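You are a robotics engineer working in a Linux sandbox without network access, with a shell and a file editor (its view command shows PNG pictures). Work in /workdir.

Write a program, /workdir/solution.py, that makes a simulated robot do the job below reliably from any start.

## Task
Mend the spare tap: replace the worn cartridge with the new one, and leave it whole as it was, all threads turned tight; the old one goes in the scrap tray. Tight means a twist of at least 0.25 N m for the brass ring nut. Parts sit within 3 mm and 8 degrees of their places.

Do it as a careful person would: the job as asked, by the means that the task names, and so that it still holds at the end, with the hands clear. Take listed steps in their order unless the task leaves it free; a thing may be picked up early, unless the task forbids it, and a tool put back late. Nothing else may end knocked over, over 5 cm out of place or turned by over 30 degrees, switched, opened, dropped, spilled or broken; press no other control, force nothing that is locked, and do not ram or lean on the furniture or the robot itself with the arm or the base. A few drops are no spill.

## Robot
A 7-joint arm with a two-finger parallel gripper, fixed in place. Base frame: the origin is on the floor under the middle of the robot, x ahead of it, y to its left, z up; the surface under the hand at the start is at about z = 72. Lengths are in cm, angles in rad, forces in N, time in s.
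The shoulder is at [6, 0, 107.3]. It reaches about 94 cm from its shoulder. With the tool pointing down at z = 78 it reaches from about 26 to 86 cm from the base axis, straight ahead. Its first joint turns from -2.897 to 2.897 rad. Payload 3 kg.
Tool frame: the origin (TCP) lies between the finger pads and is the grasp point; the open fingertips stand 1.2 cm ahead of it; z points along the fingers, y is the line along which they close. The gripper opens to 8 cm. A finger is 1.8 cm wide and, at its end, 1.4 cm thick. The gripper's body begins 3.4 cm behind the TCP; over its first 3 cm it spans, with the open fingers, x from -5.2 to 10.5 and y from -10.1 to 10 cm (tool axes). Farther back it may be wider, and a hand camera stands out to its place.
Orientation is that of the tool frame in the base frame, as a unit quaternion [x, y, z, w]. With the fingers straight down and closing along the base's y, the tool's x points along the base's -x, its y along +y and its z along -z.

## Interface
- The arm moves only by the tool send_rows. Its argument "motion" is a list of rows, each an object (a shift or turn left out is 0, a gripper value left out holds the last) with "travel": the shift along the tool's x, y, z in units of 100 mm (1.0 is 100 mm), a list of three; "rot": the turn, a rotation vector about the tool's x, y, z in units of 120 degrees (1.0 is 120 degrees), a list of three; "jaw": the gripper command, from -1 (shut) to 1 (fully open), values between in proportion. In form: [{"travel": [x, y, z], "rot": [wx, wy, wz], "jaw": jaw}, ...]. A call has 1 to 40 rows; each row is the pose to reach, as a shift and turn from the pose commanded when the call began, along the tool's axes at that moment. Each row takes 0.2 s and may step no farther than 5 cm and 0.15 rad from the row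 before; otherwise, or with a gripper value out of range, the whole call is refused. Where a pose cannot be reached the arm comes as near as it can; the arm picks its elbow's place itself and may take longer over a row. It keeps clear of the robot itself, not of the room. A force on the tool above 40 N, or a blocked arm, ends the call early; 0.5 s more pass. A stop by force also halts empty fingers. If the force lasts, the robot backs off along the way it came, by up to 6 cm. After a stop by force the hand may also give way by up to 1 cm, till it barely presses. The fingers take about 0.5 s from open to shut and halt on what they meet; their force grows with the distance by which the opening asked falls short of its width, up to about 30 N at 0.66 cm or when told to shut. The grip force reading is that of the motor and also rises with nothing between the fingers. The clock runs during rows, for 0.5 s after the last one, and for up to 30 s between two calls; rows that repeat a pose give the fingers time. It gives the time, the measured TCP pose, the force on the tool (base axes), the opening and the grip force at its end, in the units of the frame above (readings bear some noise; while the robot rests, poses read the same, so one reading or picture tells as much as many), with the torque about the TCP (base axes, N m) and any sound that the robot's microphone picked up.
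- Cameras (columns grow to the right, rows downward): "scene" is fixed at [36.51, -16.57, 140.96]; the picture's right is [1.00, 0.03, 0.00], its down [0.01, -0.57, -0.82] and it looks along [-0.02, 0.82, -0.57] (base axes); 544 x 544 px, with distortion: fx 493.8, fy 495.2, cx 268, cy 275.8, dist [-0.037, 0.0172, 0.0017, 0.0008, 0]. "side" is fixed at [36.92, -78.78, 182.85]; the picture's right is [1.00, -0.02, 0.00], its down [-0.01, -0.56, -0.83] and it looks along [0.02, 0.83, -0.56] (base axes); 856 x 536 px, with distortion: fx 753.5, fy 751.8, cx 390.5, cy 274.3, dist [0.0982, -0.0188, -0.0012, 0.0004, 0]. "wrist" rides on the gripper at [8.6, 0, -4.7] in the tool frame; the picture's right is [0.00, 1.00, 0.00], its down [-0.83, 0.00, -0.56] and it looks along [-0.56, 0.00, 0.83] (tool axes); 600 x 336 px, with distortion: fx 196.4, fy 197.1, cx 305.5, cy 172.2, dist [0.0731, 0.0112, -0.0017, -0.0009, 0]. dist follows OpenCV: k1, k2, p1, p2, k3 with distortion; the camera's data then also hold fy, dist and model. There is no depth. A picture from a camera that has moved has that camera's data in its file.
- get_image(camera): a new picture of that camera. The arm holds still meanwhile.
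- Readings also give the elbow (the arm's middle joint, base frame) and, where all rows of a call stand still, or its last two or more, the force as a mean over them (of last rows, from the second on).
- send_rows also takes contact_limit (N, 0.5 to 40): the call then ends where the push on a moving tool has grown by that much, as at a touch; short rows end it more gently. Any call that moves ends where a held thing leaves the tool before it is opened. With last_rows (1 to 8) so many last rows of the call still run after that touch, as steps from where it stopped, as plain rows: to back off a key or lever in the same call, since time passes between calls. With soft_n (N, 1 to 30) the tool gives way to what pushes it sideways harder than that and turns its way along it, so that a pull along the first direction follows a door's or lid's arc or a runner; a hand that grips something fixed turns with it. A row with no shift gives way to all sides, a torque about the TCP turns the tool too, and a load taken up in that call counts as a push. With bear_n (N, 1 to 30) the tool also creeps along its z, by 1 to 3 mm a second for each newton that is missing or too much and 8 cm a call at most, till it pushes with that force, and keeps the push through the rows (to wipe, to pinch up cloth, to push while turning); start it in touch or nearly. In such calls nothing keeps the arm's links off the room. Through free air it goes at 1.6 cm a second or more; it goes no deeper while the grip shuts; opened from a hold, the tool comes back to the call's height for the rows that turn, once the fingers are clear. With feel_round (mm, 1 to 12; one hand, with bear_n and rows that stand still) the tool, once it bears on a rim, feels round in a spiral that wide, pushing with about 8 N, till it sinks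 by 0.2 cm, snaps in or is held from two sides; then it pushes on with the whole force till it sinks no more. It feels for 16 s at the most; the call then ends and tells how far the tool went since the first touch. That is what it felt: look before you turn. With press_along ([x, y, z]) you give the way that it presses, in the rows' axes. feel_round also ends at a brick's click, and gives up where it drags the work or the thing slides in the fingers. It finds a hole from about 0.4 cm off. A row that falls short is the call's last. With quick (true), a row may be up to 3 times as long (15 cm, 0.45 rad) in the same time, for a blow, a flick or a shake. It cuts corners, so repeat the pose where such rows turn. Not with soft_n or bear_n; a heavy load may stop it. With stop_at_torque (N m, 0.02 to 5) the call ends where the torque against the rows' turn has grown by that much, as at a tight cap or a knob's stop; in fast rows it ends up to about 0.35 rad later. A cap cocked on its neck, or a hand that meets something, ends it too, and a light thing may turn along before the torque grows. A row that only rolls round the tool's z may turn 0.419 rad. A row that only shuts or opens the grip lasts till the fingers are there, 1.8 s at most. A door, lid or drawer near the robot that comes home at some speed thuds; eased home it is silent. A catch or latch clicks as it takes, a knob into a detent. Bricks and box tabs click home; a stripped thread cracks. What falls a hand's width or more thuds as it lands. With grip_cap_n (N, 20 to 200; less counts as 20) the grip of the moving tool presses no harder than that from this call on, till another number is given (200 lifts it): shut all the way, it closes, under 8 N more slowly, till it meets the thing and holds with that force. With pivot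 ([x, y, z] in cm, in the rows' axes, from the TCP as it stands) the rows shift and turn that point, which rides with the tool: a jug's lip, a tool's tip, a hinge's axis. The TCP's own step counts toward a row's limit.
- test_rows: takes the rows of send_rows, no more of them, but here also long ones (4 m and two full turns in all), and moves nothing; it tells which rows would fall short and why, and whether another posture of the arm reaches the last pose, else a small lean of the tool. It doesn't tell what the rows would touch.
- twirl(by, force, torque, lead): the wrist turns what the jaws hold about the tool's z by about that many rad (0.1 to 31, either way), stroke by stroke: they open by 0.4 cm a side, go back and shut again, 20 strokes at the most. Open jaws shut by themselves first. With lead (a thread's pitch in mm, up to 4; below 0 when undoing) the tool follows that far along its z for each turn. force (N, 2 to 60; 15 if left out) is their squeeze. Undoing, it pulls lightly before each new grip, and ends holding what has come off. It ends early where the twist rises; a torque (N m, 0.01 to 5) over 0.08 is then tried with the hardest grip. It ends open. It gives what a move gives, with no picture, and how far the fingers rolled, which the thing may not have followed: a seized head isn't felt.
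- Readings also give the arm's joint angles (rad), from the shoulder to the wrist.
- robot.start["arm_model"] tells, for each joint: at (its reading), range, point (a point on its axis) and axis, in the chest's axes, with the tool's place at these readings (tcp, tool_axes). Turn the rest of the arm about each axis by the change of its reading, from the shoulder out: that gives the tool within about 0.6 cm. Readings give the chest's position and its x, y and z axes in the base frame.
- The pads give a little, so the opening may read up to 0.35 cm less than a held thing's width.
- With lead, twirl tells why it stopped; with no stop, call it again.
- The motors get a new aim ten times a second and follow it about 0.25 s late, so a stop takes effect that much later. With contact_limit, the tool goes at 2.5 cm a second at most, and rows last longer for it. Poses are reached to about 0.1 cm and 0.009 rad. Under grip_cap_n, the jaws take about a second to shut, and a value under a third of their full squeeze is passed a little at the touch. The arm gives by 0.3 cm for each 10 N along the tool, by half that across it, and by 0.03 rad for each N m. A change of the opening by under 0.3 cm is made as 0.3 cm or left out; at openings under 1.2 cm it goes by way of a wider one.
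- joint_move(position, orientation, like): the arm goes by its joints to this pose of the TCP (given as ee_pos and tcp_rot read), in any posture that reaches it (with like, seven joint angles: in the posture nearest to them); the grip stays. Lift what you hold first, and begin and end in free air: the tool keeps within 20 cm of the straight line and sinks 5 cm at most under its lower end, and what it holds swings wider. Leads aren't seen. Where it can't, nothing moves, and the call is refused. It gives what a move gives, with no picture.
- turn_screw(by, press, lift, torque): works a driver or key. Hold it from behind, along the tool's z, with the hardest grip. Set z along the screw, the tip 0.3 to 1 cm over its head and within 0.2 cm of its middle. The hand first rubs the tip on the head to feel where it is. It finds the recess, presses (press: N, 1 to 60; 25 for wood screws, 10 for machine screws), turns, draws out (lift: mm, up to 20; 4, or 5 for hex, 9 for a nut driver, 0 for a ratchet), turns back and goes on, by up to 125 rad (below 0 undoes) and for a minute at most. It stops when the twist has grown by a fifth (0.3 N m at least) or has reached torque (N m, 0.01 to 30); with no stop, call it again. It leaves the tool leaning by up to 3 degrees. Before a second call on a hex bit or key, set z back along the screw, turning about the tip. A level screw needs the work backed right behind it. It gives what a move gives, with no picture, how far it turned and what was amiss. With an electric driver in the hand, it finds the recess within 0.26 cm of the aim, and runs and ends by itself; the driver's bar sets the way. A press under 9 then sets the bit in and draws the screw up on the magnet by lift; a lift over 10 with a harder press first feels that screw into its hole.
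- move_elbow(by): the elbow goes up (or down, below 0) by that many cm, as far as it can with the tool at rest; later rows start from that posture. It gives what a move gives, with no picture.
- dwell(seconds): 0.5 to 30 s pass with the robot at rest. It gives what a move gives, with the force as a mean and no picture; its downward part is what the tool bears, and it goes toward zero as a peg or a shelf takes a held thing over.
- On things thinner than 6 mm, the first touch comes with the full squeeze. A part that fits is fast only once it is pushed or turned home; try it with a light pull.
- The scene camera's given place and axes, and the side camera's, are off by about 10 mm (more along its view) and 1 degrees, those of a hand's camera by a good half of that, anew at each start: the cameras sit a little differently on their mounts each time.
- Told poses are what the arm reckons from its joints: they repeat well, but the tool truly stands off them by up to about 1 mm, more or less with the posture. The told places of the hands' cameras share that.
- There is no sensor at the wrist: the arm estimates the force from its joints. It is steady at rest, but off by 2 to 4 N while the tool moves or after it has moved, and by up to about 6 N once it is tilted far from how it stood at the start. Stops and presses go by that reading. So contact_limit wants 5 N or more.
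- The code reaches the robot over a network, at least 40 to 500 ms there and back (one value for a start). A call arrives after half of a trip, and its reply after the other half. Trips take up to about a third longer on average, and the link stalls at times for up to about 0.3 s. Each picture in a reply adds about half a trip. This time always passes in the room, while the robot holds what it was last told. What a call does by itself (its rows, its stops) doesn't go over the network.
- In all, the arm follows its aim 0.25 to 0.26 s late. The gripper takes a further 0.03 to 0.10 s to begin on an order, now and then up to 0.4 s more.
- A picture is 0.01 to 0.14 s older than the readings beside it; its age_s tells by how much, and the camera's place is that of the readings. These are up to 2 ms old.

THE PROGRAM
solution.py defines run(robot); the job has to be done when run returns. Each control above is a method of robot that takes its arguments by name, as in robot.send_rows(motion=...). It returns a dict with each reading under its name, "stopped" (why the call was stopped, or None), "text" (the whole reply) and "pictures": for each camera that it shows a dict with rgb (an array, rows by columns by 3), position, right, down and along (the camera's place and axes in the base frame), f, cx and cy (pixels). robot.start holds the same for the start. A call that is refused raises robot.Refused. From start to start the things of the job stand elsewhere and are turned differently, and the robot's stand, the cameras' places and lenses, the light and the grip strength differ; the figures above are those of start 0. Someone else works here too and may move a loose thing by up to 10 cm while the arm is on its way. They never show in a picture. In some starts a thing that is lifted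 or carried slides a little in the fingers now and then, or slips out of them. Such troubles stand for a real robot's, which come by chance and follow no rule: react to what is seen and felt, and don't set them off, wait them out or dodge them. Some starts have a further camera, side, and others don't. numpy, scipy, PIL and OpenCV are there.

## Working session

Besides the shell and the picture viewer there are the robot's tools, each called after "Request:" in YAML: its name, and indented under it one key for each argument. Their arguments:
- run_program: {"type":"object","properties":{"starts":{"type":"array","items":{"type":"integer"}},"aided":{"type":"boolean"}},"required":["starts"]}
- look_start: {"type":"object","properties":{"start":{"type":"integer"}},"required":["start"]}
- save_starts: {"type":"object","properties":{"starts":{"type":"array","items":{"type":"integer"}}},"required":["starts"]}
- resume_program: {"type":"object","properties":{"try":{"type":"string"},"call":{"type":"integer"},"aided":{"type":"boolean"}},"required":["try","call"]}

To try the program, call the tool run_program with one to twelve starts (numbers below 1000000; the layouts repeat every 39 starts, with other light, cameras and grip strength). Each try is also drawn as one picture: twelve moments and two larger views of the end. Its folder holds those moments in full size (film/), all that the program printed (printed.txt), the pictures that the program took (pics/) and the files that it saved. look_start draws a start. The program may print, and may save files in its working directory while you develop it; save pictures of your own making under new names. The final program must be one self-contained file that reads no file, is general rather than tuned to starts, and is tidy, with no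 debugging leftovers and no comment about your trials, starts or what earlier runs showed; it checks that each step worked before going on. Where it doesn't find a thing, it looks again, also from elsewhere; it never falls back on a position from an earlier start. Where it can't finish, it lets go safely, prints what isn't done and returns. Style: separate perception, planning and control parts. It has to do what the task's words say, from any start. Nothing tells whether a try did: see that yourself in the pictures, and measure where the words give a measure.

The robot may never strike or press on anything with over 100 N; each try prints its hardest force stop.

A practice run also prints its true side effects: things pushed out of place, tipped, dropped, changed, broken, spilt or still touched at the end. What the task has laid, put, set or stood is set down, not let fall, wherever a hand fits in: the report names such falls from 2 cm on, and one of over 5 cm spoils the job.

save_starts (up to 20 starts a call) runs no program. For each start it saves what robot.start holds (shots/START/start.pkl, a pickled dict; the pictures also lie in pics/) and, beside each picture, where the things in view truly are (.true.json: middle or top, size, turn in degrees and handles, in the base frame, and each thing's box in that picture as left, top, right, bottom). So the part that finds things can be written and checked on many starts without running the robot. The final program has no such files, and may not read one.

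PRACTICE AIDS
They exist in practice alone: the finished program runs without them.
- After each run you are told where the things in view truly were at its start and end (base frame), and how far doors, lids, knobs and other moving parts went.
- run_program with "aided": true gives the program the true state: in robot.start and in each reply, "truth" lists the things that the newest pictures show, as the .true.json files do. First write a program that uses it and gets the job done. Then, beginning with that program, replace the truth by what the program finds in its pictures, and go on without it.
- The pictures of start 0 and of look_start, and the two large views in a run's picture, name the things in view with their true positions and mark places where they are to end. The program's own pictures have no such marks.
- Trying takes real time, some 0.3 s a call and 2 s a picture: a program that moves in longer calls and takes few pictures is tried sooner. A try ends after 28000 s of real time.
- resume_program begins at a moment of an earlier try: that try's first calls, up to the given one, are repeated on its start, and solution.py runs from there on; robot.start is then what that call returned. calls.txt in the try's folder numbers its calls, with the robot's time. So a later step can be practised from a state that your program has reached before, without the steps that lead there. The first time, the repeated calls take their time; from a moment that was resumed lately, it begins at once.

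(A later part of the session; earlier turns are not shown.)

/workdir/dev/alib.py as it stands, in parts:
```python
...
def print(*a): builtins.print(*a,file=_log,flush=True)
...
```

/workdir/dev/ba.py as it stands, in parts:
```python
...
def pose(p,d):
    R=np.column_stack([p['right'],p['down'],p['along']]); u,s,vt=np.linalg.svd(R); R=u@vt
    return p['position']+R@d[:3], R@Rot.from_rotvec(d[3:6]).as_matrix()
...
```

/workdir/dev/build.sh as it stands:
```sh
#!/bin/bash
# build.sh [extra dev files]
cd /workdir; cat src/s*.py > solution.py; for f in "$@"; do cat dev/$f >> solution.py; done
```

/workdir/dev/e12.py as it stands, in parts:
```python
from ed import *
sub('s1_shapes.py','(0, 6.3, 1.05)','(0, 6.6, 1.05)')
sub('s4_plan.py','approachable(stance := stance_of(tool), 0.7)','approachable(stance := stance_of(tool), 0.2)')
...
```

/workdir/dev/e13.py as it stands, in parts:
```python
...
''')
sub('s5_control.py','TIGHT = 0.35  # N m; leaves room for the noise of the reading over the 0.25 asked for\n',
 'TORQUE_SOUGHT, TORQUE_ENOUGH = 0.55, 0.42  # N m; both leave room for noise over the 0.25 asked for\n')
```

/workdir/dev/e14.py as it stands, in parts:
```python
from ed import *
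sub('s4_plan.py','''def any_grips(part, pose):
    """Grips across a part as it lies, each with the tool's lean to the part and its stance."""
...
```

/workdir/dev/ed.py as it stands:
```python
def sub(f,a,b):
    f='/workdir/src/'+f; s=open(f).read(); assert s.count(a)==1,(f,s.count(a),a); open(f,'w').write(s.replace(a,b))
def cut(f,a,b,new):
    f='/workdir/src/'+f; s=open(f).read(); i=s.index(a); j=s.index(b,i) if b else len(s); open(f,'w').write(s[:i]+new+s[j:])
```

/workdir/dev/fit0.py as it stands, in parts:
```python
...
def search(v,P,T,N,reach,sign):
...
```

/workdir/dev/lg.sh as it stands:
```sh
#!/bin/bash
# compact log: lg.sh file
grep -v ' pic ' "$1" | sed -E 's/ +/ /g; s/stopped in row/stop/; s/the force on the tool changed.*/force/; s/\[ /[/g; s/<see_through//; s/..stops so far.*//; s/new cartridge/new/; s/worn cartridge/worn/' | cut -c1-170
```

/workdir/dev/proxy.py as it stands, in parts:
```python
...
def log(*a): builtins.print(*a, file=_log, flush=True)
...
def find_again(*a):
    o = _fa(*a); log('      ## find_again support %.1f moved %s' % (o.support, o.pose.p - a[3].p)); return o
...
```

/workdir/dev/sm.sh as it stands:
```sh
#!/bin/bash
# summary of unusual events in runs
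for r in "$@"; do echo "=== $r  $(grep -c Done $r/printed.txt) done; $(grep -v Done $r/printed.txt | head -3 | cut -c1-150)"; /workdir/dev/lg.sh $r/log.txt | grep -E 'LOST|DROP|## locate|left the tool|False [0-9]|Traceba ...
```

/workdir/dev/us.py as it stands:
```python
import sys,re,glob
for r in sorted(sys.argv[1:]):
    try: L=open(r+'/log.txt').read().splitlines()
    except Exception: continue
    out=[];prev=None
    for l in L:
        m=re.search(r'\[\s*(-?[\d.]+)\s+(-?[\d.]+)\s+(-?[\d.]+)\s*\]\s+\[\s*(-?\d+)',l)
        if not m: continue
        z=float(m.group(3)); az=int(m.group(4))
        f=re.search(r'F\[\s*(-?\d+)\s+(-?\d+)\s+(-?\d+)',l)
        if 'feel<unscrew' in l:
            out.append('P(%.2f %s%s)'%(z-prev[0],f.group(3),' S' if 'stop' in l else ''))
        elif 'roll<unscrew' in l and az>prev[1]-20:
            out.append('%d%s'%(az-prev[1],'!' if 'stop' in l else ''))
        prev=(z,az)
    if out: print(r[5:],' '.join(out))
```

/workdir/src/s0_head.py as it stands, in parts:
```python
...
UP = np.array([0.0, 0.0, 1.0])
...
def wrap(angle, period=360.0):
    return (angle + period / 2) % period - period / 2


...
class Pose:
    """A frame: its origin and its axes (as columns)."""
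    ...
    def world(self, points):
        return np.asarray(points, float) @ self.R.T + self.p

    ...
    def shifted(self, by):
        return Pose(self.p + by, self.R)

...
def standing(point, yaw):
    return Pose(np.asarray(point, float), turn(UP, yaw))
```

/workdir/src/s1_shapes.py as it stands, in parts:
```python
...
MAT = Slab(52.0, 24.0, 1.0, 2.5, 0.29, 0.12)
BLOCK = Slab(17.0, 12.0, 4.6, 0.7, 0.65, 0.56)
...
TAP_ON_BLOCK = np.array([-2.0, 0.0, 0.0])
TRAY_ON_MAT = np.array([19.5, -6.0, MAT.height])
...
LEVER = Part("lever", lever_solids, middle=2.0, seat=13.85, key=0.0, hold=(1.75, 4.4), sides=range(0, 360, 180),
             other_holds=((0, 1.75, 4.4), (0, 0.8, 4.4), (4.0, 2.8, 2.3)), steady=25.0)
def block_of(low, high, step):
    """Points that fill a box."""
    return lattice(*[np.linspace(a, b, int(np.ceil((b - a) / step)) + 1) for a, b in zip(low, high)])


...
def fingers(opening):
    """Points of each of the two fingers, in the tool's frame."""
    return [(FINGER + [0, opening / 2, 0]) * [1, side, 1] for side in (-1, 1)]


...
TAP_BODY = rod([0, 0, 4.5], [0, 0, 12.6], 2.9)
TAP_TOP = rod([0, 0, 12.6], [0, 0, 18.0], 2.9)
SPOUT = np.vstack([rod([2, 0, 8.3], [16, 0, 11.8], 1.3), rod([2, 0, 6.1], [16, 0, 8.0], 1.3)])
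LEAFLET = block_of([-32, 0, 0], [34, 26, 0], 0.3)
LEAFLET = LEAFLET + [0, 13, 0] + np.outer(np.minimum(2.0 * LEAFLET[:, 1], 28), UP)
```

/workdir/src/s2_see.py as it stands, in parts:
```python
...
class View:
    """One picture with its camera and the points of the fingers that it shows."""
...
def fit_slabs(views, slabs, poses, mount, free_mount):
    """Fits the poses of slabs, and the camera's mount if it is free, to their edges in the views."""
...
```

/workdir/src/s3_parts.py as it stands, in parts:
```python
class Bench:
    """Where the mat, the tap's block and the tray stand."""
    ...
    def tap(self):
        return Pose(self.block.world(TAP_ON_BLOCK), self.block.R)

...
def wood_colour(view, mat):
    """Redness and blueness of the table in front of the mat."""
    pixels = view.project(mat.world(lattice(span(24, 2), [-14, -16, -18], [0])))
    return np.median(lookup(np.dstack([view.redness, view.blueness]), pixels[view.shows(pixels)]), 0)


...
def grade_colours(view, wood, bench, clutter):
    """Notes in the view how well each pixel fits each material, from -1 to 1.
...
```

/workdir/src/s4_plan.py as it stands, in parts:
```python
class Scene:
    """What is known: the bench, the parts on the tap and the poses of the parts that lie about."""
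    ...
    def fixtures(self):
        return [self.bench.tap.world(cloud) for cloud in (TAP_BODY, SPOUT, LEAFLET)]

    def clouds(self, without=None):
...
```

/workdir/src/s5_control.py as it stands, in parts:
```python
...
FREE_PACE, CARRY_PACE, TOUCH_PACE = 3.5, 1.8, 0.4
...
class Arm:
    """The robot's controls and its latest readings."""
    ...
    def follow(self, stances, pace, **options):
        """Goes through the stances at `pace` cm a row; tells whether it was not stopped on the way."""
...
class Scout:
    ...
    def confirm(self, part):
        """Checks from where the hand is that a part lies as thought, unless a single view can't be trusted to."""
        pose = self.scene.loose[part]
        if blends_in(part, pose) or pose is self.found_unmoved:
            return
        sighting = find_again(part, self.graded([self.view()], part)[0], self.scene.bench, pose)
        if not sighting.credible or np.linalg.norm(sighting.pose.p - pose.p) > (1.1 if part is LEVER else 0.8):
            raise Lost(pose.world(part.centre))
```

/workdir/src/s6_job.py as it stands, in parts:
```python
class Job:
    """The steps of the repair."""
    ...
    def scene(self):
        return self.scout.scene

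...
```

```bash
cd /workdir/dev && python - <<'EOF'
from ed import *
sub('s1_shapes.py', '''LEAFLET = block_of([-32, 0, 0], [34, 26, 0], 0.3)
LEAFLET = LEAFLET + [0, 13, 0] +''', '''LEAFLET = block_of([-34, 0, 0], [32, 26, 0], 0.3)
LEAFLET = LEAFLET + [0, 13, MAT.height] +''')
sub('s4_plan.py', '''        return [self.bench.tap.world(cloud) for cloud in (TAP_BODY, SPOUT, LEAFLET)]
''', '''        return [self.bench.tap.world(TAP_BODY), self.bench.tap.world(SPOUT), self.bench.mat.world(LEAFLET)]
''')
EOF
cd ..; dev/sm.sh runs/053_start13[6-9] runs/053_start14[0-6] | grep -v "scrap ====" | cut -c1-140; python dev/us.py runs/053_start*
```

```text
=== runs/053_start136  8 done; 
 ## locate new at [-14.9 -8.6 0.01] yaw -92 tilt 0 rib True 4.0s
=== runs/053_start137  8 done; 
 ## locate new at [-16.18 -2.87 0.01] yaw 130 tilt 0 rib True 4.3s
 96 t242 insert<install n3 [-0.1 0.09 88.55] [316 1 1] q3 45 q7 -57 F[1 1 1] w 0.84 stop 3: it sank and bears again, or is held from t ['the
=== runs/053_start138  8 done; 
 ## locate new at [-14. -2.52 0.01] yaw -156 tilt 0 rib True 4.2s
=== runs/053_start139  8 done; 
 ## locate new at [-13.15 -3.78 0.01] yaw 52 tilt 0 rib True 4.5s
=== runs/053_start140  8 done; 
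 31 t79 travel<land<put_down n24 [-10.96 -19.48 76.33] [225 0 0] q3 -2 q7 25 F[0 0 -2] w 0.00 stop 24: the held thing left the tool; the com
 ## locate dome at [-10.38 -18.53 -0.99] yaw 0 tilt 0 rib True 4.0s
 61 t176 travel<land<put_down n25 [21.96 -19.66 76.27] [135 0 0] q3 -22 q7 66 F[0 -1 1] w 0.00 stop 25: the held thing left the tool; the co
 ## locate ring nut at [21.41 -18.39 -0.99] yaw 0 tilt 0 rib True 3.2s
 97 t253 travel<land<carry n12 [-20.57 -15.53 80.55] [231 -15 0] q3 -8 q7 31 F[0 0 1] w 0.00 stop 9: the held thing left the tool; the comma
 ## locate new at [-24.46 -13.26 0.75] yaw -58 tilt 90 rib False 4.3s
 ## confirm LOST [19.06 74.23 73.75]
 ## locate new at [-31.38 -10.8 0.75] yaw -134 tilt 90 rib False 8.5s
 ## clear_round new False LOST? 0.0s
 ## locate new at [-26.99 -9.91 0.75] yaw -154 tilt 90 rib False 3.9s
 ## locate new at [-23.81 -20.92 0.75] yaw 90 tilt 90 rib False 4.0s
 ## locate new at [-22.05 -19.63 -0.99] yaw 164 tilt 0 rib True 3.4s
232 t504 travel<insert<install n25 [-16.87 -14.96 81.87] [268 0 0] q3 -17 q7 -23 F[0 -1 0] w 0.00 stop 6: the held thing left the tool; the 
 ## locate new at [-19.21 -17.16 -0.99] yaw 170 tilt 0 rib True 3.9s
343 t768 travel<insert<install n27 [-6.58 -12.05 86.53] [313 0 0] q3 19 q7 -58 F[0 -1 0] w 0.00 stop 12: the held thing left the tool; the c
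 ## locate dome at [-7.51 -18.18 -0.99] yaw 0 tilt 0 rib True 8.0s
=== runs/053_start141  8 done; 
 88 t198 travel<insert<install n16 [-9.65 -1.71 86.17] [164 0 0] q3 3 q7 72 F[1 0 1] w 0.00 stop 5: the held thing left the tool; the comman
 ## locate new at [-10.68 -2.39 0.01] yaw -102 tilt 0 rib True 4.0s
 ## confirm LOST [25.52 55.09 72.95]
 ## locate ring nut at [-29.19 -12.71 -0.99] yaw 0 tilt 0 rib True 6.2s
=== runs/053_start142  8 done; 
 ## locate new at [-17.1 -2.69 0.01] yaw 168 tilt 0 rib True 4.6s
 ## locate new at [-15.04 -8.52 0.01] yaw 136 tilt 0 rib True 4.0s
 ## confirm LOST [26.1 61.48 73.3 ]
 ## locate dome at [-16.15 -25.43 -0.99] yaw 0 tilt 0 rib True 8.2s
=== runs/053_start143  8 done; 
 ## locate new at [-16.42 -1.02 0.01] yaw 120 tilt 0 rib True 4.8s
 ## locate new at [-15.07 -8.57 0.01] yaw 90 tilt 0 rib True 4.0s
224 t478 travel<insert<install n21 [0.26 -15.21 82.8 ] [315 0 0] q3 24 q7 -59 F[-1 0 -1] w 0.00 stop 8: the held thing left the tool; the co
 ## locate lever at [-1.76 -18.48 -0.99] yaw -55 tilt 0 rib True 7.9s
=== runs/053_start144  8 done; 
 ## locate new at [-12.48 -3.46 0.01] yaw -140 tilt 0 rib True 4.5s
 ## locate new at [-14.81 -8.33 0.01] yaw 166 tilt 0 rib True 4.0s
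=== runs/053_start145  8 done; 
 ## locate new at [-10.52 -3.23 0.01] yaw 178 tilt 0 rib True 4.2s
=== runs/053_start146  8 done; 
 89 t204 travel<insert<install n19 [-9.66 -1.53 86.34] [268 0 0] q3 17 q7 -19 F[-1 0 0] w 0.00 stop 8: the held thing left the tool; the com
 ## locate new at [-11.96 -2. 0.01] yaw -84 tilt 0 rib True 4.4s
053_start136 290 291 290 290 P(0.81 -1)
053_start137 290 286 287 286 P(0.83 -2)
053_start138 285 285 284 284 P(0.82 -1)
053_start139 290 289 287 289 P(0.76 -2)
053_start140 288 290 290 290 P(0.75 0)
053_start141 283 286 286 286 P(0.82 -1)
053_start142 290 290 291 290 P(0.82 -1)
053_start143 290 290 290 290 P(0.87 -1)
053_start144 290 290 290 289 P(0.83 -2)
053_start145 286 290 290 290 P(0.80 -1)
053_start146 290 285 284 285 P(0.78 -1)
```

```bash
cd /workdir && cat > dev/bind.py <<'EOF'


# ---- development: force a re-seat and a bind ----
_roll, _feel = Arm.roll, Arm.feel
def roll(self, angle, lead, step, **o):
    if o and not getattr(self, 'bound', False) and getattr(self, 'reseated', False):
        self.bound = True; angle = 10
    return _roll(self, angle, lead, step, **o)
def feel(self, stance, limit=6, pace=TOUCH_PACE):
    if pace == 0.1 and not getattr(self, 'reseated', False):
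        self.reseated = True; low = self.stance; _feel(self, stance, limit, pace); self.follow([low], TOUCH_PACE); return False
    return _feel(self, stance, limit, pace)
Arm.roll, Arm.feel = roll, feel
_un = Job.unscrew
def unscrew(self):
    _un(self)
    # turn the modelled tap, so that the wide search is needed
    b = self.scene.bench; T = b.tap @ standing([0, 0, 0], -40); b.block = Pose(T.world(-TAP_ON_BLOCK), T.R)
Job.unscrew = unscrew
EOF
dev/build.sh proxy.py bind.py
```

```text
(no output)
```

Request:
run_program:
  starts: [135,96]
  aided: true

```text
start 135: the program ran to its end; ended at 497 s after 234 calls; force stops 0; side effects: none; picture: runs/054_start135/film.png
truly, at the start (base frame, cm): new cartridge middle [41.4, 68.1, 76.5], turned -5.0 degrees; chrome dome middle [54.8, 60.5, 85.5], turned -45.0 degrees; chrome lever middle [57.7, 57.6, 89.0], turned -45.0 degrees; scrap tray top [65.8, 41.0, 73.4], turned -45.0 degrees; scrap tray middle [65.8, 41.0, 74.1], turned -45.0 degrees
truly, at the end (base frame, cm): new cartridge middle [54.8, 60.6, 85.7], turned -43.0 degrees; chrome dome middle [54.8, 60.6, 85.5], turned -35.0 degrees; chrome lever middle [57.7, 57.8, 89.0], turned -44.0 degrees; worn cartridge middle [65.9, 41.1, 76.9], turned 1.0 degrees; scrap tray top [65.8, 41.0, 73.4], turned -45.0 degrees; spare tap middle [58.5, 56.9, 79.3], turned -45.0 degrees; green work board middle [56.2, 59.1, 72.5], turned -45.0 degrees; scrap tray middle [65.8, 41.0, 74.1], turned -45.0 degrees
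Done: take off the lever
Done: take off the dome
Done: take off the ring nut
Done: put the worn cartridge in the scrap tray
Done: fit the new cartridge
Done: fit the ring nut
Done: fit the dome
Done: fit the lever

start 96: the program ran to its end; ended at 602 s after 258 calls; force stops 0; side effects: none; picture: runs/054_start96/film.png
truly, at the start (base frame, cm): new cartridge middle [41.4, 68.1, 76.5], turned -5.0 degrees; chrome dome middle [54.8, 60.5, 85.5], turned -45.0 degrees; chrome lever middle [57.7, 57.6, 89.0], turned -45.0 degrees; scrap tray top [65.8, 41.0, 73.4], turned -45.0 degrees
truly, at the end (base frame, cm): new cartridge middle [54.9, 60.4, 85.7], turned -46.0 degrees; chrome dome middle [54.9, 60.5, 85.5], turned 163.0 degrees; chrome lever middle [57.7, 57.6, 89.0], turned -47.0 degrees; worn cartridge middle [65.9, 41.1, 76.9], turned 0.0 degrees; scrap tray top [65.8, 41.0, 73.4], turned -45.0 degrees; spare tap middle [58.6, 56.8, 79.3], turned -46.0 degrees; green work board middle [56.3, 59.1, 72.5], turned -45.0 degrees; scrap tray middle [65.8, 41.0, 74.1], turned -45.0 degrees
Done: take off the lever
Done: take off the dome
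Done: take off the ring nut
Done: put the worn cartridge in the scrap tray
Done: fit the new cartridge
Done: fit the ring nut
Done: fit the dome
Done: fit the lever
```

```bash
cd /workdir && python dev/us.py runs/054_start*; for r in runs/054_start135 runs/054_start96; do dev/lg.sh $r/log.txt | grep -E "unscrew|measure_tap" | cut -c1-150 | sed -n '18,48p'; echo; done
```

```text
054_start135 290 290 291 291 P(0.79 -4) P(-0.78 -1) 6! P(0.00 -1 S) 291 P(0.71 -3)
054_start96 286 290 290 291 P(0.89 0) P(-0.90 4) 3! P(0.00 1 S) 290 P(0.83 -1)
 65 t153 jaws<let_go<unscrew n3 [0.02 0.04 86.59] [426 0 0] q3 41 q7 -181 F[0 1 0] w 6.50 Tz -0.04 
 66 t156 roll<roll<unscrew n14 [0.02 0.1 86.67] [136 0 0] q3 0 q7 95 F[-1 0 0] w 6.50 Tz 0.02 
 67 t158 jaws<close_on<unscrew n3 [0.03 -0.05 86.54] [136 0 0] q3 0 q7 95 F[-2 -5 0] w 4.82 Tz -0.18 
 68 t162 roll<roll<unscrew n20 [0.06 0.05 86.69] [427 0 0] q3 40 q7 -182 F[0 -2 -1] w 4.82 off[-0.1 -0.03 0.04] tilt 1 Tz -0.01 
 69 t165 feel<feel<unscrew n10 [0. 0.04 87.48] [427 0 0] q3 40 q7 -181 F[0 0 -4] w 4.82 off[-0.1 0.03 0.13] tilt 0 Tz -0.09 
 70 t166 feel<unscrew<unscrew n3 [0.09 0.02 86.7 ] [427 0 0] q3 40 q7 -181 F[0 -2 -1] w 4.84 off[-0.05 -0.05 0.15] tilt 0 Tz -0.08 
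 71 t167 unscrew<unscrew<take_off n2 [0.1 0.02 86.7 ] [427 0 0] q3 40 q7 -182 F[-2 -4 0] w 4.82 off[-0.05 -0.05 0.15] tilt 0 Tz -0.12 
 72 t169 jaws<let_go<unscrew n3 [0.11 0.02 86.7 ] [427 0 0] q3 40 q7 -182 F[-1 0 -1] w 6.53 Tz -0.09 
 73 t172 roll<roll<unscrew n14 [0.04 0.14 86.68] [136 0 0] q3 -3 q7 94 F[1 0 -2] w 6.53 Tz -0.03 
 74 t174 jaws<close_on<unscrew n3 [-0.01 -0.01 86.66] [136 0 0] q3 -3 q7 94 F[-4 -5 -2] w 4.69 Tz 0.01 
 75 t175 roll<roll<unscrew n1 [-0.03 -0.02 86.66] [142 0 0] q3 -3 q7 89 F[-2 0 -1] w 4.75 off[-0.1 -0.03 0.11] tilt 0 Tz -0.06 stop 1: the torque grew
 76 t176 roll<roll<unscrew n2 [-0.03 0.02 86.64] [112 0 0] q3 -7 q7 117 F[1 0 -1] w 4.75 off[-0.12 -0.03 0.09] tilt 0 Tz -0.17 
 77 t178 feel<feel<unscrew n10 [-0.03 0.02 86.64] [112 0 0] q3 -7 q7 117 F[1 0 -1] w 4.75 off[-0.12 -0.03 0.09] tilt 0 Tz -0.14 stop 5: force
 78 t179 unscrew<unscrew<take_off n2 [-0.03 0.02 86.64] [111 0 0] q3 -7 q7 117 F[2 3 -1] w 4.75 off[-0.12 -0.03 0.09] tilt 0 Tz -0.13 
 79 t184 roll<roll<unscrew n20 [0.09 0.05 86.85] [402 0 0] q3 36 q7 -158 F[2 -1 -2] w 4.75 off[-0.1 -0.01 0.1 ] tilt 1 Tz -0.03 
 80 t186 feel<feel<unscrew n10 [0.01 -0.03 87.56] [402 0 0] q3 36 q7 -158 F[-2 -2 -3] w 4.75 off[-0.09 -0.01 0.01] tilt 0 Tz -0.13 
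 89 t208 travel<measure_tap<take_off n8 [-0.06 -0.07 95.89] [185 0 0] q3 5 q7 47 F[0 -1 -2] w 8.00 
 91 t210 travel<measure_tap<take_off n5 [0.03 -8.01 100.04] [185 0 0] q3 6 q7 52 F[1 -1 -2] w 8.00 
 93 t212 travel<measure_tap<take_off n3 [0.03 -5.95 102.99] [185 0 0] q3 6 q7 51 F[-1 0 -1] w 8.00 
 ## measure_tap tap [54.86 60.78 73. ] yaw -44.0 | err [0.04 0.23] -0.0 0.9s
108 t242 travel<measure_tap<install n7 [-0.04 -0.1 95.96] [226 0 0] q3 13 q7 9 F[-1 -1 -1] w 8.00 
 ## measure_tap tap [54.82 60.79 73. ] yaw -44.0 | err [-0.01 0.24] -0.0 0.2s
125 t272 travel<measure_tap<install n2 [0. 0.03 95.95] [226 0 0] q3 12 q7 9 F[-1 -1 -2] w 8.00 
 ## measure_tap tap [54.82 60.78 73. ] yaw -44.0 | err [-0. 0.24] -0.0 0.2s
138 t301 travel<measure_tap<screw_down n4 [-0. 0.03 95.98] [226 0 0] q3 10 q7 8 F[0 0 -2] w 8.00 
 ## measure_tap tap [54.81 60.79 73. ] yaw -44.0 | err [-0.01 0.25] 0.0 0.2s
198 t423 travel<measure_tap<install n5 [0.01 0.02 96.03] [226 0 0] q3 10 q7 8 F[0 0 -1] w 8.00 
 ## measure_tap tap [54.75 60.8 73. ] yaw -44.2 | err [0.02 0.25] -0.2 0.2s
214 t456 travel<measure_tap<install n3 [-0.06 0.04 96. ] [226 0 0] q3 11 q7 9 F[-1 -1 -3] w 7.96 
 ## measure_tap tap [54.79 60.8 73. ] yaw -44.3 | err [-0. 0.19] 0.7 0.2s

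 52 t129 jaws<close_on<unscrew n3 [0.05 -0.02 86.52] [133 0 0] q3 -11 q7 94 F[0 1 2] w 4.79 Tz -0.01 
 53 t134 roll<roll<unscrew n20 [-0.03 -0.06 86.62] [424 0 0] q3 34 q7 -180 F[-3 -1 1] w 4.79 off[0.09 -0.09 -0.03] tilt 1 Tz -0.05 
 54 t137 feel<feel<unscrew n10 [0.04 0.01 87.51] [423 0 0] q3 34 q7 -180 F[0 -2 0] w 4.79 off[0.09 -0.09 0.06] tilt 1 Tz -0.13 
 55 t139 feel<unscrew<unscrew n4 [-0.03 -0.11 86.61] [424 0 0] q3 34 q7 -180 F[-2 -3 4] w 4.79 off[0.14 -0.07 0.06] tilt 0 Tz 0.08 
 56 t140 unscrew<unscrew<take_off n2 [-0.03 -0.11 86.61] [424 0 0] q3 34 q7 -180 F[-2 -3 4] w 4.79 off[0.14 -0.07 0.06] tilt 0 Tz 0.09 
 57 t141 jaws<let_go<unscrew n3 [0. 0.01 86.61] [424 0 0] q3 34 q7 -180 F[0 0 2] w 6.51 Tz -0.06 
 58 t145 roll<roll<unscrew n14 [-0.01 0.05 86.58] [134 0 0] q3 -12 q7 92 F[1 1 0] w 6.51 Tz -0.09 
 59 t147 jaws<close_on<unscrew n3 [-0.06 0.02 86.58] [135 0 0] q3 -12 q7 92 F[0 0 0] w 4.69 Tz -0.16 
 60 t148 roll<roll<unscrew n1 [0. 0.01 86.57] [138 0 0] q3 -11 q7 89 F[1 0 2] w 4.76 off[0.15 -0.01 0.02] tilt 0 Tz -0.02 stop 1: the torque grew by t
 61 t149 roll<roll<unscrew n2 [0. -0. 86.56] [107 0 0] q3 -15 q7 118 F[-2 -3 1] w 4.76 off[0.13 -0.07 0.01] tilt 0 Tz -0.05 
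 62 t151 feel<feel<unscrew n10 [-0.01 0. 86.56] [107 0 0] q3 -15 q7 118 F[-1 -1 1] w 4.76 off[0.12 -0.07 0.01] tilt 0 Tz -0.04 stop 6: force
 63 t152 unscrew<unscrew<take_off n2 [-0.01 0. 86.56] [107 0 0] q3 -15 q7 118 F[-1 0 1] w 4.76 off[0.12 -0.07 0.01] tilt 0 Tz -0.04 
 64 t159 roll<roll<unscrew n20 [-0.02 -0.05 86.71] [397 0 0] q3 31 q7 -155 F[-2 -1 2] w 4.76 off[0.03 -0.13 -0.04] tilt 0 Tz -0.12 
 65 t161 feel<feel<unscrew n10 [0.02 -0.03 87.54] [397 0 0] q3 31 q7 -155 F[-1 1 -1] w 4.76 off[0.08 -0.1 -0.01] tilt 0 Tz -0.21 
 74 t184 travel<measure_tap<take_off n8 [-0.01 -0.11 96.08] [186 0 0] q3 -1 q7 45 F[0 -2 2] w 7.94 
 76 t187 travel<measure_tap<take_off n5 [0.02 -8.04 100.02] [186 0 0] q3 -0 q7 50 F[-1 1 1] w 7.94 
 78 t189 travel<measure_tap<take_off n3 [-0.03 -6.01 102.93] [185 0 0] q3 -0 q7 49 F[-2 -1 0] w 7.94 
 ## measure_tap tap [54.87 60.38 73. ] yaw -44.8 | err [0.09 -0.13] 0.2 1.0s
 93 t221 travel<measure_tap<install n7 [-0.07 -0.04 95.98] [225 0 0] q3 9 q7 8 F[0 0 2] w 8.01 
 ## measure_tap tap [54.88 60.39 73. ] yaw -44.7 | err [0.09 -0.12] 0.3 0.2s
110 t253 travel<measure_tap<install n2 [0.06 0.01 96.01] [225 0 0] q3 9 q7 8 F[-1 -1 1] w 8.01 
 ## measure_tap tap [54.9 60.42 73. ] yaw -44.8 | err [0.12 -0.1 ] 0.2 0.2s
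122 t280 travel<measure_tap<screw_down n4 [-0.09 -0.03 96.04] [225 0 0] q3 8 q7 9 F[0 0 1] w 7.94 
 ## measure_tap tap [54.89 60.41 73. ] yaw -44.7 | err [0.1 -0.1] 0.3 0.2s
183 t415 travel<measure_tap<install n5 [0.06 -0.01 96.03] [225 0 0] q3 10 q7 9 F[-1 0 1] w 7.98 
 ## measure_tap tap [55.06 60.46 73. ] yaw -45.7 | err [0.11 -0.11] 0.3 0.2s
203 t461 travel<measure_tap<install n12 [0. -0.02 96.07] [224 0 0] q3 17 q7 12 F[-1 0 1] w 7.98 
 ## measure_tap tap [55.06 60.46 73. ] yaw -45.8 | err [0.11 -0.11] 0.2 0.2s
221 t502 travel<measure_tap<install n12 [-0.06 0.05 96.03] [224 0 0] q3 14 q7 11 F[-1 -1 1] w 7.94 
 ## measure_tap tap [55.04 60.47 73. ] yaw -45.7 | err [0.08 -0.1 ] 0.3 0.2s
237 t541 travel<measure_tap<install n3 [-0.07 0.04 95.87] [224 0 0] q3 8 q7 9 F[-1 -1 0] w 8.01 
```

```bash
cd /workdir && dev/lg.sh runs/046_start126/log.txt | cut -c1-150 | sed -n '12,26p'; echo ...; dev/lg.sh runs/046_start126/log.txt | cut -c1-150 | tail -32 | head -24; grep -n "pic p" runs/046_start126/log.txt | sed -n '6,12p;$p' ; grep -n "pic p" runs/046_start126/log.txt | tail -4; echo; grep -h "## locate lever" runs/0[23]*/log.txt runs/040*/log.txt | grep err | sed -E 's/.*tilt ([0-9]+) \| err (\[.*\]) yaw (-?[0-9]+) tilt ([0-9]+).*/\1:\3/' | tr '\n' ' '
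```

```text
 18 t40 pull_free<take_off<set_aside n5 [0.03 -0. 89.46] [315 0 0] q3 25 q7 -67 F[0 -1 -2] w 4.37 ['heard: pop']
 19 t45 travel<land<put_down n21 [-0.1 -15.86 78.07] [314 0 0] q3 20 q7 -54 F[1 0 0] w 0.00 stop 18: the held thing left the tool; the command 
 ## set_aside LOST [29.33 42.3 78.07]
 20 t46 withdraw<recover n5 [-0.09 -15.85 85.06] [314 0 0] q3 29 q7 -62 F[0 -1 -1] w 0.00 
 21 t48 jaws<withdraw<recover n3 [-0.1 -15.84 85.06] [314 0 0] q3 29 q7 -62 F[0 -1 -1] w 7.99 
 22 t52 travel<look_round<locate n17 [-0.05 -15.87 95.47] [401 0 0] q3 33 q7 -161 F[2 0 0] w 7.99 
 24 t57 travel<look_round<locate n19 [-0.15 -15.83 95.57] [281 0 0] q3 35 q7 -40 F[1 -1 0] w 7.99 
 26 t62 travel<look_round<locate n19 [-0.05 -15.88 95.44] [161 0 0] q3 36 q7 79 F[0 -1 0] w 7.99 
 ## look_round support 23.9 tilt 0 7.8s
 ## locate lever at [0.84 -15.78 -0.99] yaw -32 tilt 0 rib True 7.8s
 28 test every row is in reach 
 29 test every row is in reach 
 30 t74 travel<pick<carry n11 [0.32 -16.68 80.67] [193 -7 0] q3 23 q7 84 F[1 0 0] w 7.99 
 31 t75 jaws<pick<carry n3 [0.34 -16.64 80.7 ] [193 -7 0] q3 23 q7 84 F[1 0 0] w 5.81 
 32 t76 pick<carry<stand_up n2 [0.33 -16.51 80.68] [193 -7 0] q3 23 q7 84 F[0 0 0] w 5.81 
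...
 ## install ======== dome True 1.4s
196 t428 travel<measure_tap<install n3 [0.04 0.05 96.08] [225 0 0] q3 -2 q7 12 F[1 1 -1] w 7.99 
 ## measure_tap tap [40.59 53.47 73. ] yaw -45.4 0.2s
198 t431 travel<pick<install n12 [0.24 -19.59 80.78] [180 0 0] q3 -3 q7 61 F[0 -1 1] w 7.99 
199 t432 jaws<pick<install n3 [0.24 -19.59 80.79] [180 0 0] q3 -3 q7 61 F[0 -1 1] w 7.51 
200 t434 pick<install n2 [0.07 -19.5 80.77] [180 0 0] q3 -3 q7 61 F[1 0 0] w 7.51 
 ## find_again support 16.4 moved [0.27 0.19 0.01]
 ## confirm lever at [0.14 -19.52 -1. ] yaw -0 tilt 0 0.4s
202 t435 pick<install n3 [0.17 -19.58 78.13] [180 0 0] q3 -2 q7 60 F[1 0 1] w 7.51 
 ## find_again support 13.3 moved [0.2 0.19 0.01]
 ## confirm lever at [0.14 -19.52 -1. ] yaw -0 tilt 0 0.4s
204 t439 feel<pick<install n9 [0.17 -19.54 73.71] [180 0 0] q3 -1 q7 60 F[2 -1 1] w 7.51 
205 t440 jaws<close_on<pick n3 [0.13 -19.51 73.73] [180 0 0] q3 -1 q7 60 F[2 0 1] w 4.35 
206 t445 travel<insert<install n20 [-0.04 0.1 93.26] [135 0 0] q3 -11 q7 98 F[1 0 0] w 4.35 
207 t448 feel<insert<install n15 [-0.16 0.07 89.88] [134 0 0] q3 -10 q7 99 F[1 0 0] w 4.35 stop 11: force
208 t454 insert<install n3 [-0.17 0.08 88.73] [135 0 0] q3 -10 q7 98 F[-4 -4 1] w 4.35 stop 3: it sank and bears again, or is held from t ['the tool w
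209 t456 press_home<install n10 [-0.17 0.07 88.66] [135 0 0] q3 -10 q7 98 F[-2 -2 15] w 4.35 
210 t459 press_home<install n10 [-0.16 0. 88.56] [135 -1 0] q3 -10 q7 99 F[-2 0 28] w 4.35 ['heard: snap']
211 t460 let_go<press_home<install n3 [-0.16 0. 88.56] [135 -1 0] q3 -10 q7 99 F[1 4 18] w 4.35 
212 t462 jaws<let_go<press_home n3 [-0.17 -0. 88.58] [135 -1 0] q3 -10 q7 99 F[0 0 1] w 7.53 
213 t464 withdraw<install n5 [-0.17 -0.27 94.49] [135 -1 1] q3 -10 q7 100 F[1 -1 0] w 7.53 
214 t465 jaws<withdraw<install n3 [-0.17 -0.26 94.49] [135 -1 1] q3 -10 q7 100 F[1 -1 0] w 7.99 
 ## install ======== lever True 1.5s
215 t466 jaws<let_go<stand_clear n3 [-0.17 -0.26 94.49] [135 -1 1] q3 -10 q7 100 F[1 -1 0] w 7.99 
10: 10     pic p005_measure_bench
12: 12     pic p006_measure_bench
15: 14     pic p007_measure_tap
26: 23     pic p008_look_round
28: 25     pic p009_look_round
30: 27     pic p010_look_round
38: 33     pic p011_confirm
250:203     pic p034_confirm
227:186     pic p031_confirm
241:197     pic p032_measure_tap
246:201     pic p033_confirm
250:203     pic p034_confirm

0:1 0:1 0:1 0:0 89:1 92:1 92:1 90:1 92:0 0:0 0:0 0:-0 0:0 0:-0 0:0 0:-0 0:-1 0:1 0:0 0:-0 0:0 22:-0 0:0 27:-2 0:0 176:1 175:2 171:-0 95:2 176:-0 176:-1 176:0 90:0 0:0 0:-1 0:-0 0:0 0:1 0:1 0:-0 0:0 0:1 0:0 0:-0 0:-0 0:1 0:1 0:1 0:1 0:1 0:1 0:0 0:1 0:1 0:1 0:0 0:0 0:0 
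```

```bash
cd /workdir/dev && cat > t36.py <<'EOF'
import sys,glob,re,pickle
exec(''.join(open(f).read() for f in sorted(glob.glob('/workdir/src/s[0-4]*.py'))))
np.set_printoptions(precision=2,suppress=True,linewidth=200)
def view(r,name,mount=np.zeros(6)):
    d=pickle.load(open(f'{r}/{name}.pkl','rb')); pic=dict(d['pic'],rgb=cv2.imread(f'{r}/{name}.png')[...,::-1]); P=Pose(d['ee'],d['R'])
    return View(pic,mount,map(P.world,fingers(d['w']))),d
def nums(s): return np.array([float(x) for x in s.split()])
for r in sys.argv[1:]:
    L=open(r+'/log.txt').read().splitlines()
    try:
        m=next(filter(None,(re.search(r'## survey tap \[(.*?)\] yaw (\S+)',l) for l in L)))
    except StopIteration: continue
    T=standing(nums(m.group(1)),float(m.group(2))); block=Pose(T.world(-TAP_ON_BLOCK),T.R); mat=block.shifted(-UP)
    V=[view(r,re.search(r'pic (\S+)',l).group(1))[0] for l in L if 'pic p' in l and 'measure_bench' in l][-5:]
    (mat,block),mount=fit_slabs(V,[MAT,BLOCK],[mat,block],np.zeros(6),True)
    B=Bench(mat,block,mat@standing(TRAY_ON_MAT,0)); wood=wood_colour(V[0],mat); S=Scene(B); out=[]
    for l in L:
        if 'pic p' in l: last=re.search(r'pic (\S+)',l).group(1)
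        m=re.search(r'## measure_tap tap \[(.*?)\] yaw (\S+)',l)
        if m: T=standing(nums(m.group(1)),float(m.group(2)))
        m=re.search(r'## confirm lever at \[(.*?)\] yaw (\S+) tilt (\d+)',l)
        if m and m.group(3)=='0' and 'confirm' in last:
            P=standing(T.world(nums(m.group(1))),float(m.group(2))); v,d=view(r,last,mount)
            grade_colours(v,wood,B,[c[::7] for c in S.fixtures()]+[B.tap.world(TAP_TOP)])
            s=find_again(LEVER,v,B,P); t=d['truth'].get('chrome lever')
            out.append('%+.1f'%wrap(s.pose.yaw-P.yaw)+('(%+.1f)'%wrap(t['yaw']-P.yaw) if t else ''))
    print(r[8:],' '.join(out),flush=True)
EOF
export OMP_NUM_THREADS=1; (python t36.py ../runs/046_start* ../runs/054_start* ../runs/040_start* > /tmp/a.txt & python t36.py ../runs/053_start* ../runs/039_start* > /tmp/b.txt; wait); cat /tmp/a.txt /tmp/b.txt
```

```text
046_start124 -0.2 +0.1 +0.3
046_start125 -0.6 -0.3 +0.0
046_start126 +0.2 +1.4 +6.9 +6.2 +6.3
046_start127 +0.1 -0.4 -1.4 -0.3 -0.3 +0.4 -0.7 -0.3
046_start128 +5.2 +8.9 -0.7 -0.5
046_start129 -0.4 +1.1 +0.8
046_start130 +0.8 +0.8 +0.7
046_start131 +1.0 +1.2 +0.7
046_start132 -0.2 +0.6 +0.4 +0.0
046_start133 -0.4 -0.0 -1.3
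046_start134 +0.0 +0.4 -0.2
046_start135 +0.1
054_start135 +0.1(+0.0) +0.3(+0.0) +0.2(+0.0)
054_start96 -0.9(-1.0) -0.5(-1.0) +0.2(-1.0)
040_start60 +0.3(+0.0) +0.1(+0.0) -1.1(+0.0)
040_start88 +1.8(+0.0) +0.2(+0.0) +1.2(+0.0) +1.1(+0.0)
040_start89 +0.9(+0.0)
053_start135 
053_start136 -0.3 +0.5 +0.9
053_start137 +0.1 -0.7 +0.5
053_start138 +1.0 +0.7 -1.2
053_start139 +0.0 +0.1 +0.1
053_start140 +1.0 +1.0 +0.7
053_start141 -1.7 -0.4 -0.9
053_start142 +1.1 +1.1 -0.7
053_start143 +0.4 +0.5 -0.4 +0.9 -0.5
053_start144 +0.1 +0.5 -0.1
053_start145 -0.8 +0.6 +0.7
053_start146 -1.9 -1.7 -1.2
039_start60 -0.2(+0.0)
039_start63 -0.5(+1.0) -0.5(+1.0)
039_start85 -1.2(-1.0) -0.6(-1.0) -0.1(-1.0)
039_start86 -0.8(+0.0) -0.4(+0.0) -1.0(+0.0)
039_start87 -0.1(+0.0) -0.8(+0.0) +0.2(+0.0) -0.6(+0.0) +1.0(+0.0)
039_start88 
039_start89 +1.1(+0.0) +2.0(+0.0) +1.4(+0.0)
039_start90 +0.0(-1.0) -0.4(-1.0) -0.3(-1.0) -3.3(-1.0) -0.4(+0.0) -2.0(+0.0)
039_start91 +0.5(+0.0) +0.7(+1.0) -0.2(+1.0)
039_start92 +0.4(+0.0) +0.0(+0.0) +0.7(+0.0) -0.4(+0.0) -0.2(+0.0)
```

```bash
cd /workdir/dev && python - <<'EOF'
from ed import *
sub('s5_control.py', '''        if not sighting.credible or np.linalg.norm(sighting.pose.p - pose.p) > (1.1 if part is LEVER else 0.8):
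''', '''        moved = np.linalg.norm(sighting.pose.p - pose.p) > (1.1 if part is LEVER else 0.8)
        if moved or abs(wrap(sighting.pose.yaw - pose.yaw)) > 3.5 or not sighting.credible:
''')
EOF
cd ..; dev/build.sh; python dev/unused.py; grep -n -i -E "start [0-9]|trial|debug|TODO|truth|pickle|open\(|imwrite" solution.py; grep -n "#" solution.py | grep -v "# ---"; dev/build.sh proxy.py
```

```text
def run
1634 lines
93:# Shapes
312:# Perception
719:# Planning
720:#
721:# A stance is a pose of the tool as six numbers: x, y, z, the azimuth of the camera's side of the
722:# hand, the pitch that lifts the camera, and the roll. A grip is the tool's pose in a part's frame.
1045:# Control
1050:TORQUE_SOUGHT, TORQUE_ENOUGH = 0.55, 0.42  # N m; both leave room for noise over the 0.25 asked for
```

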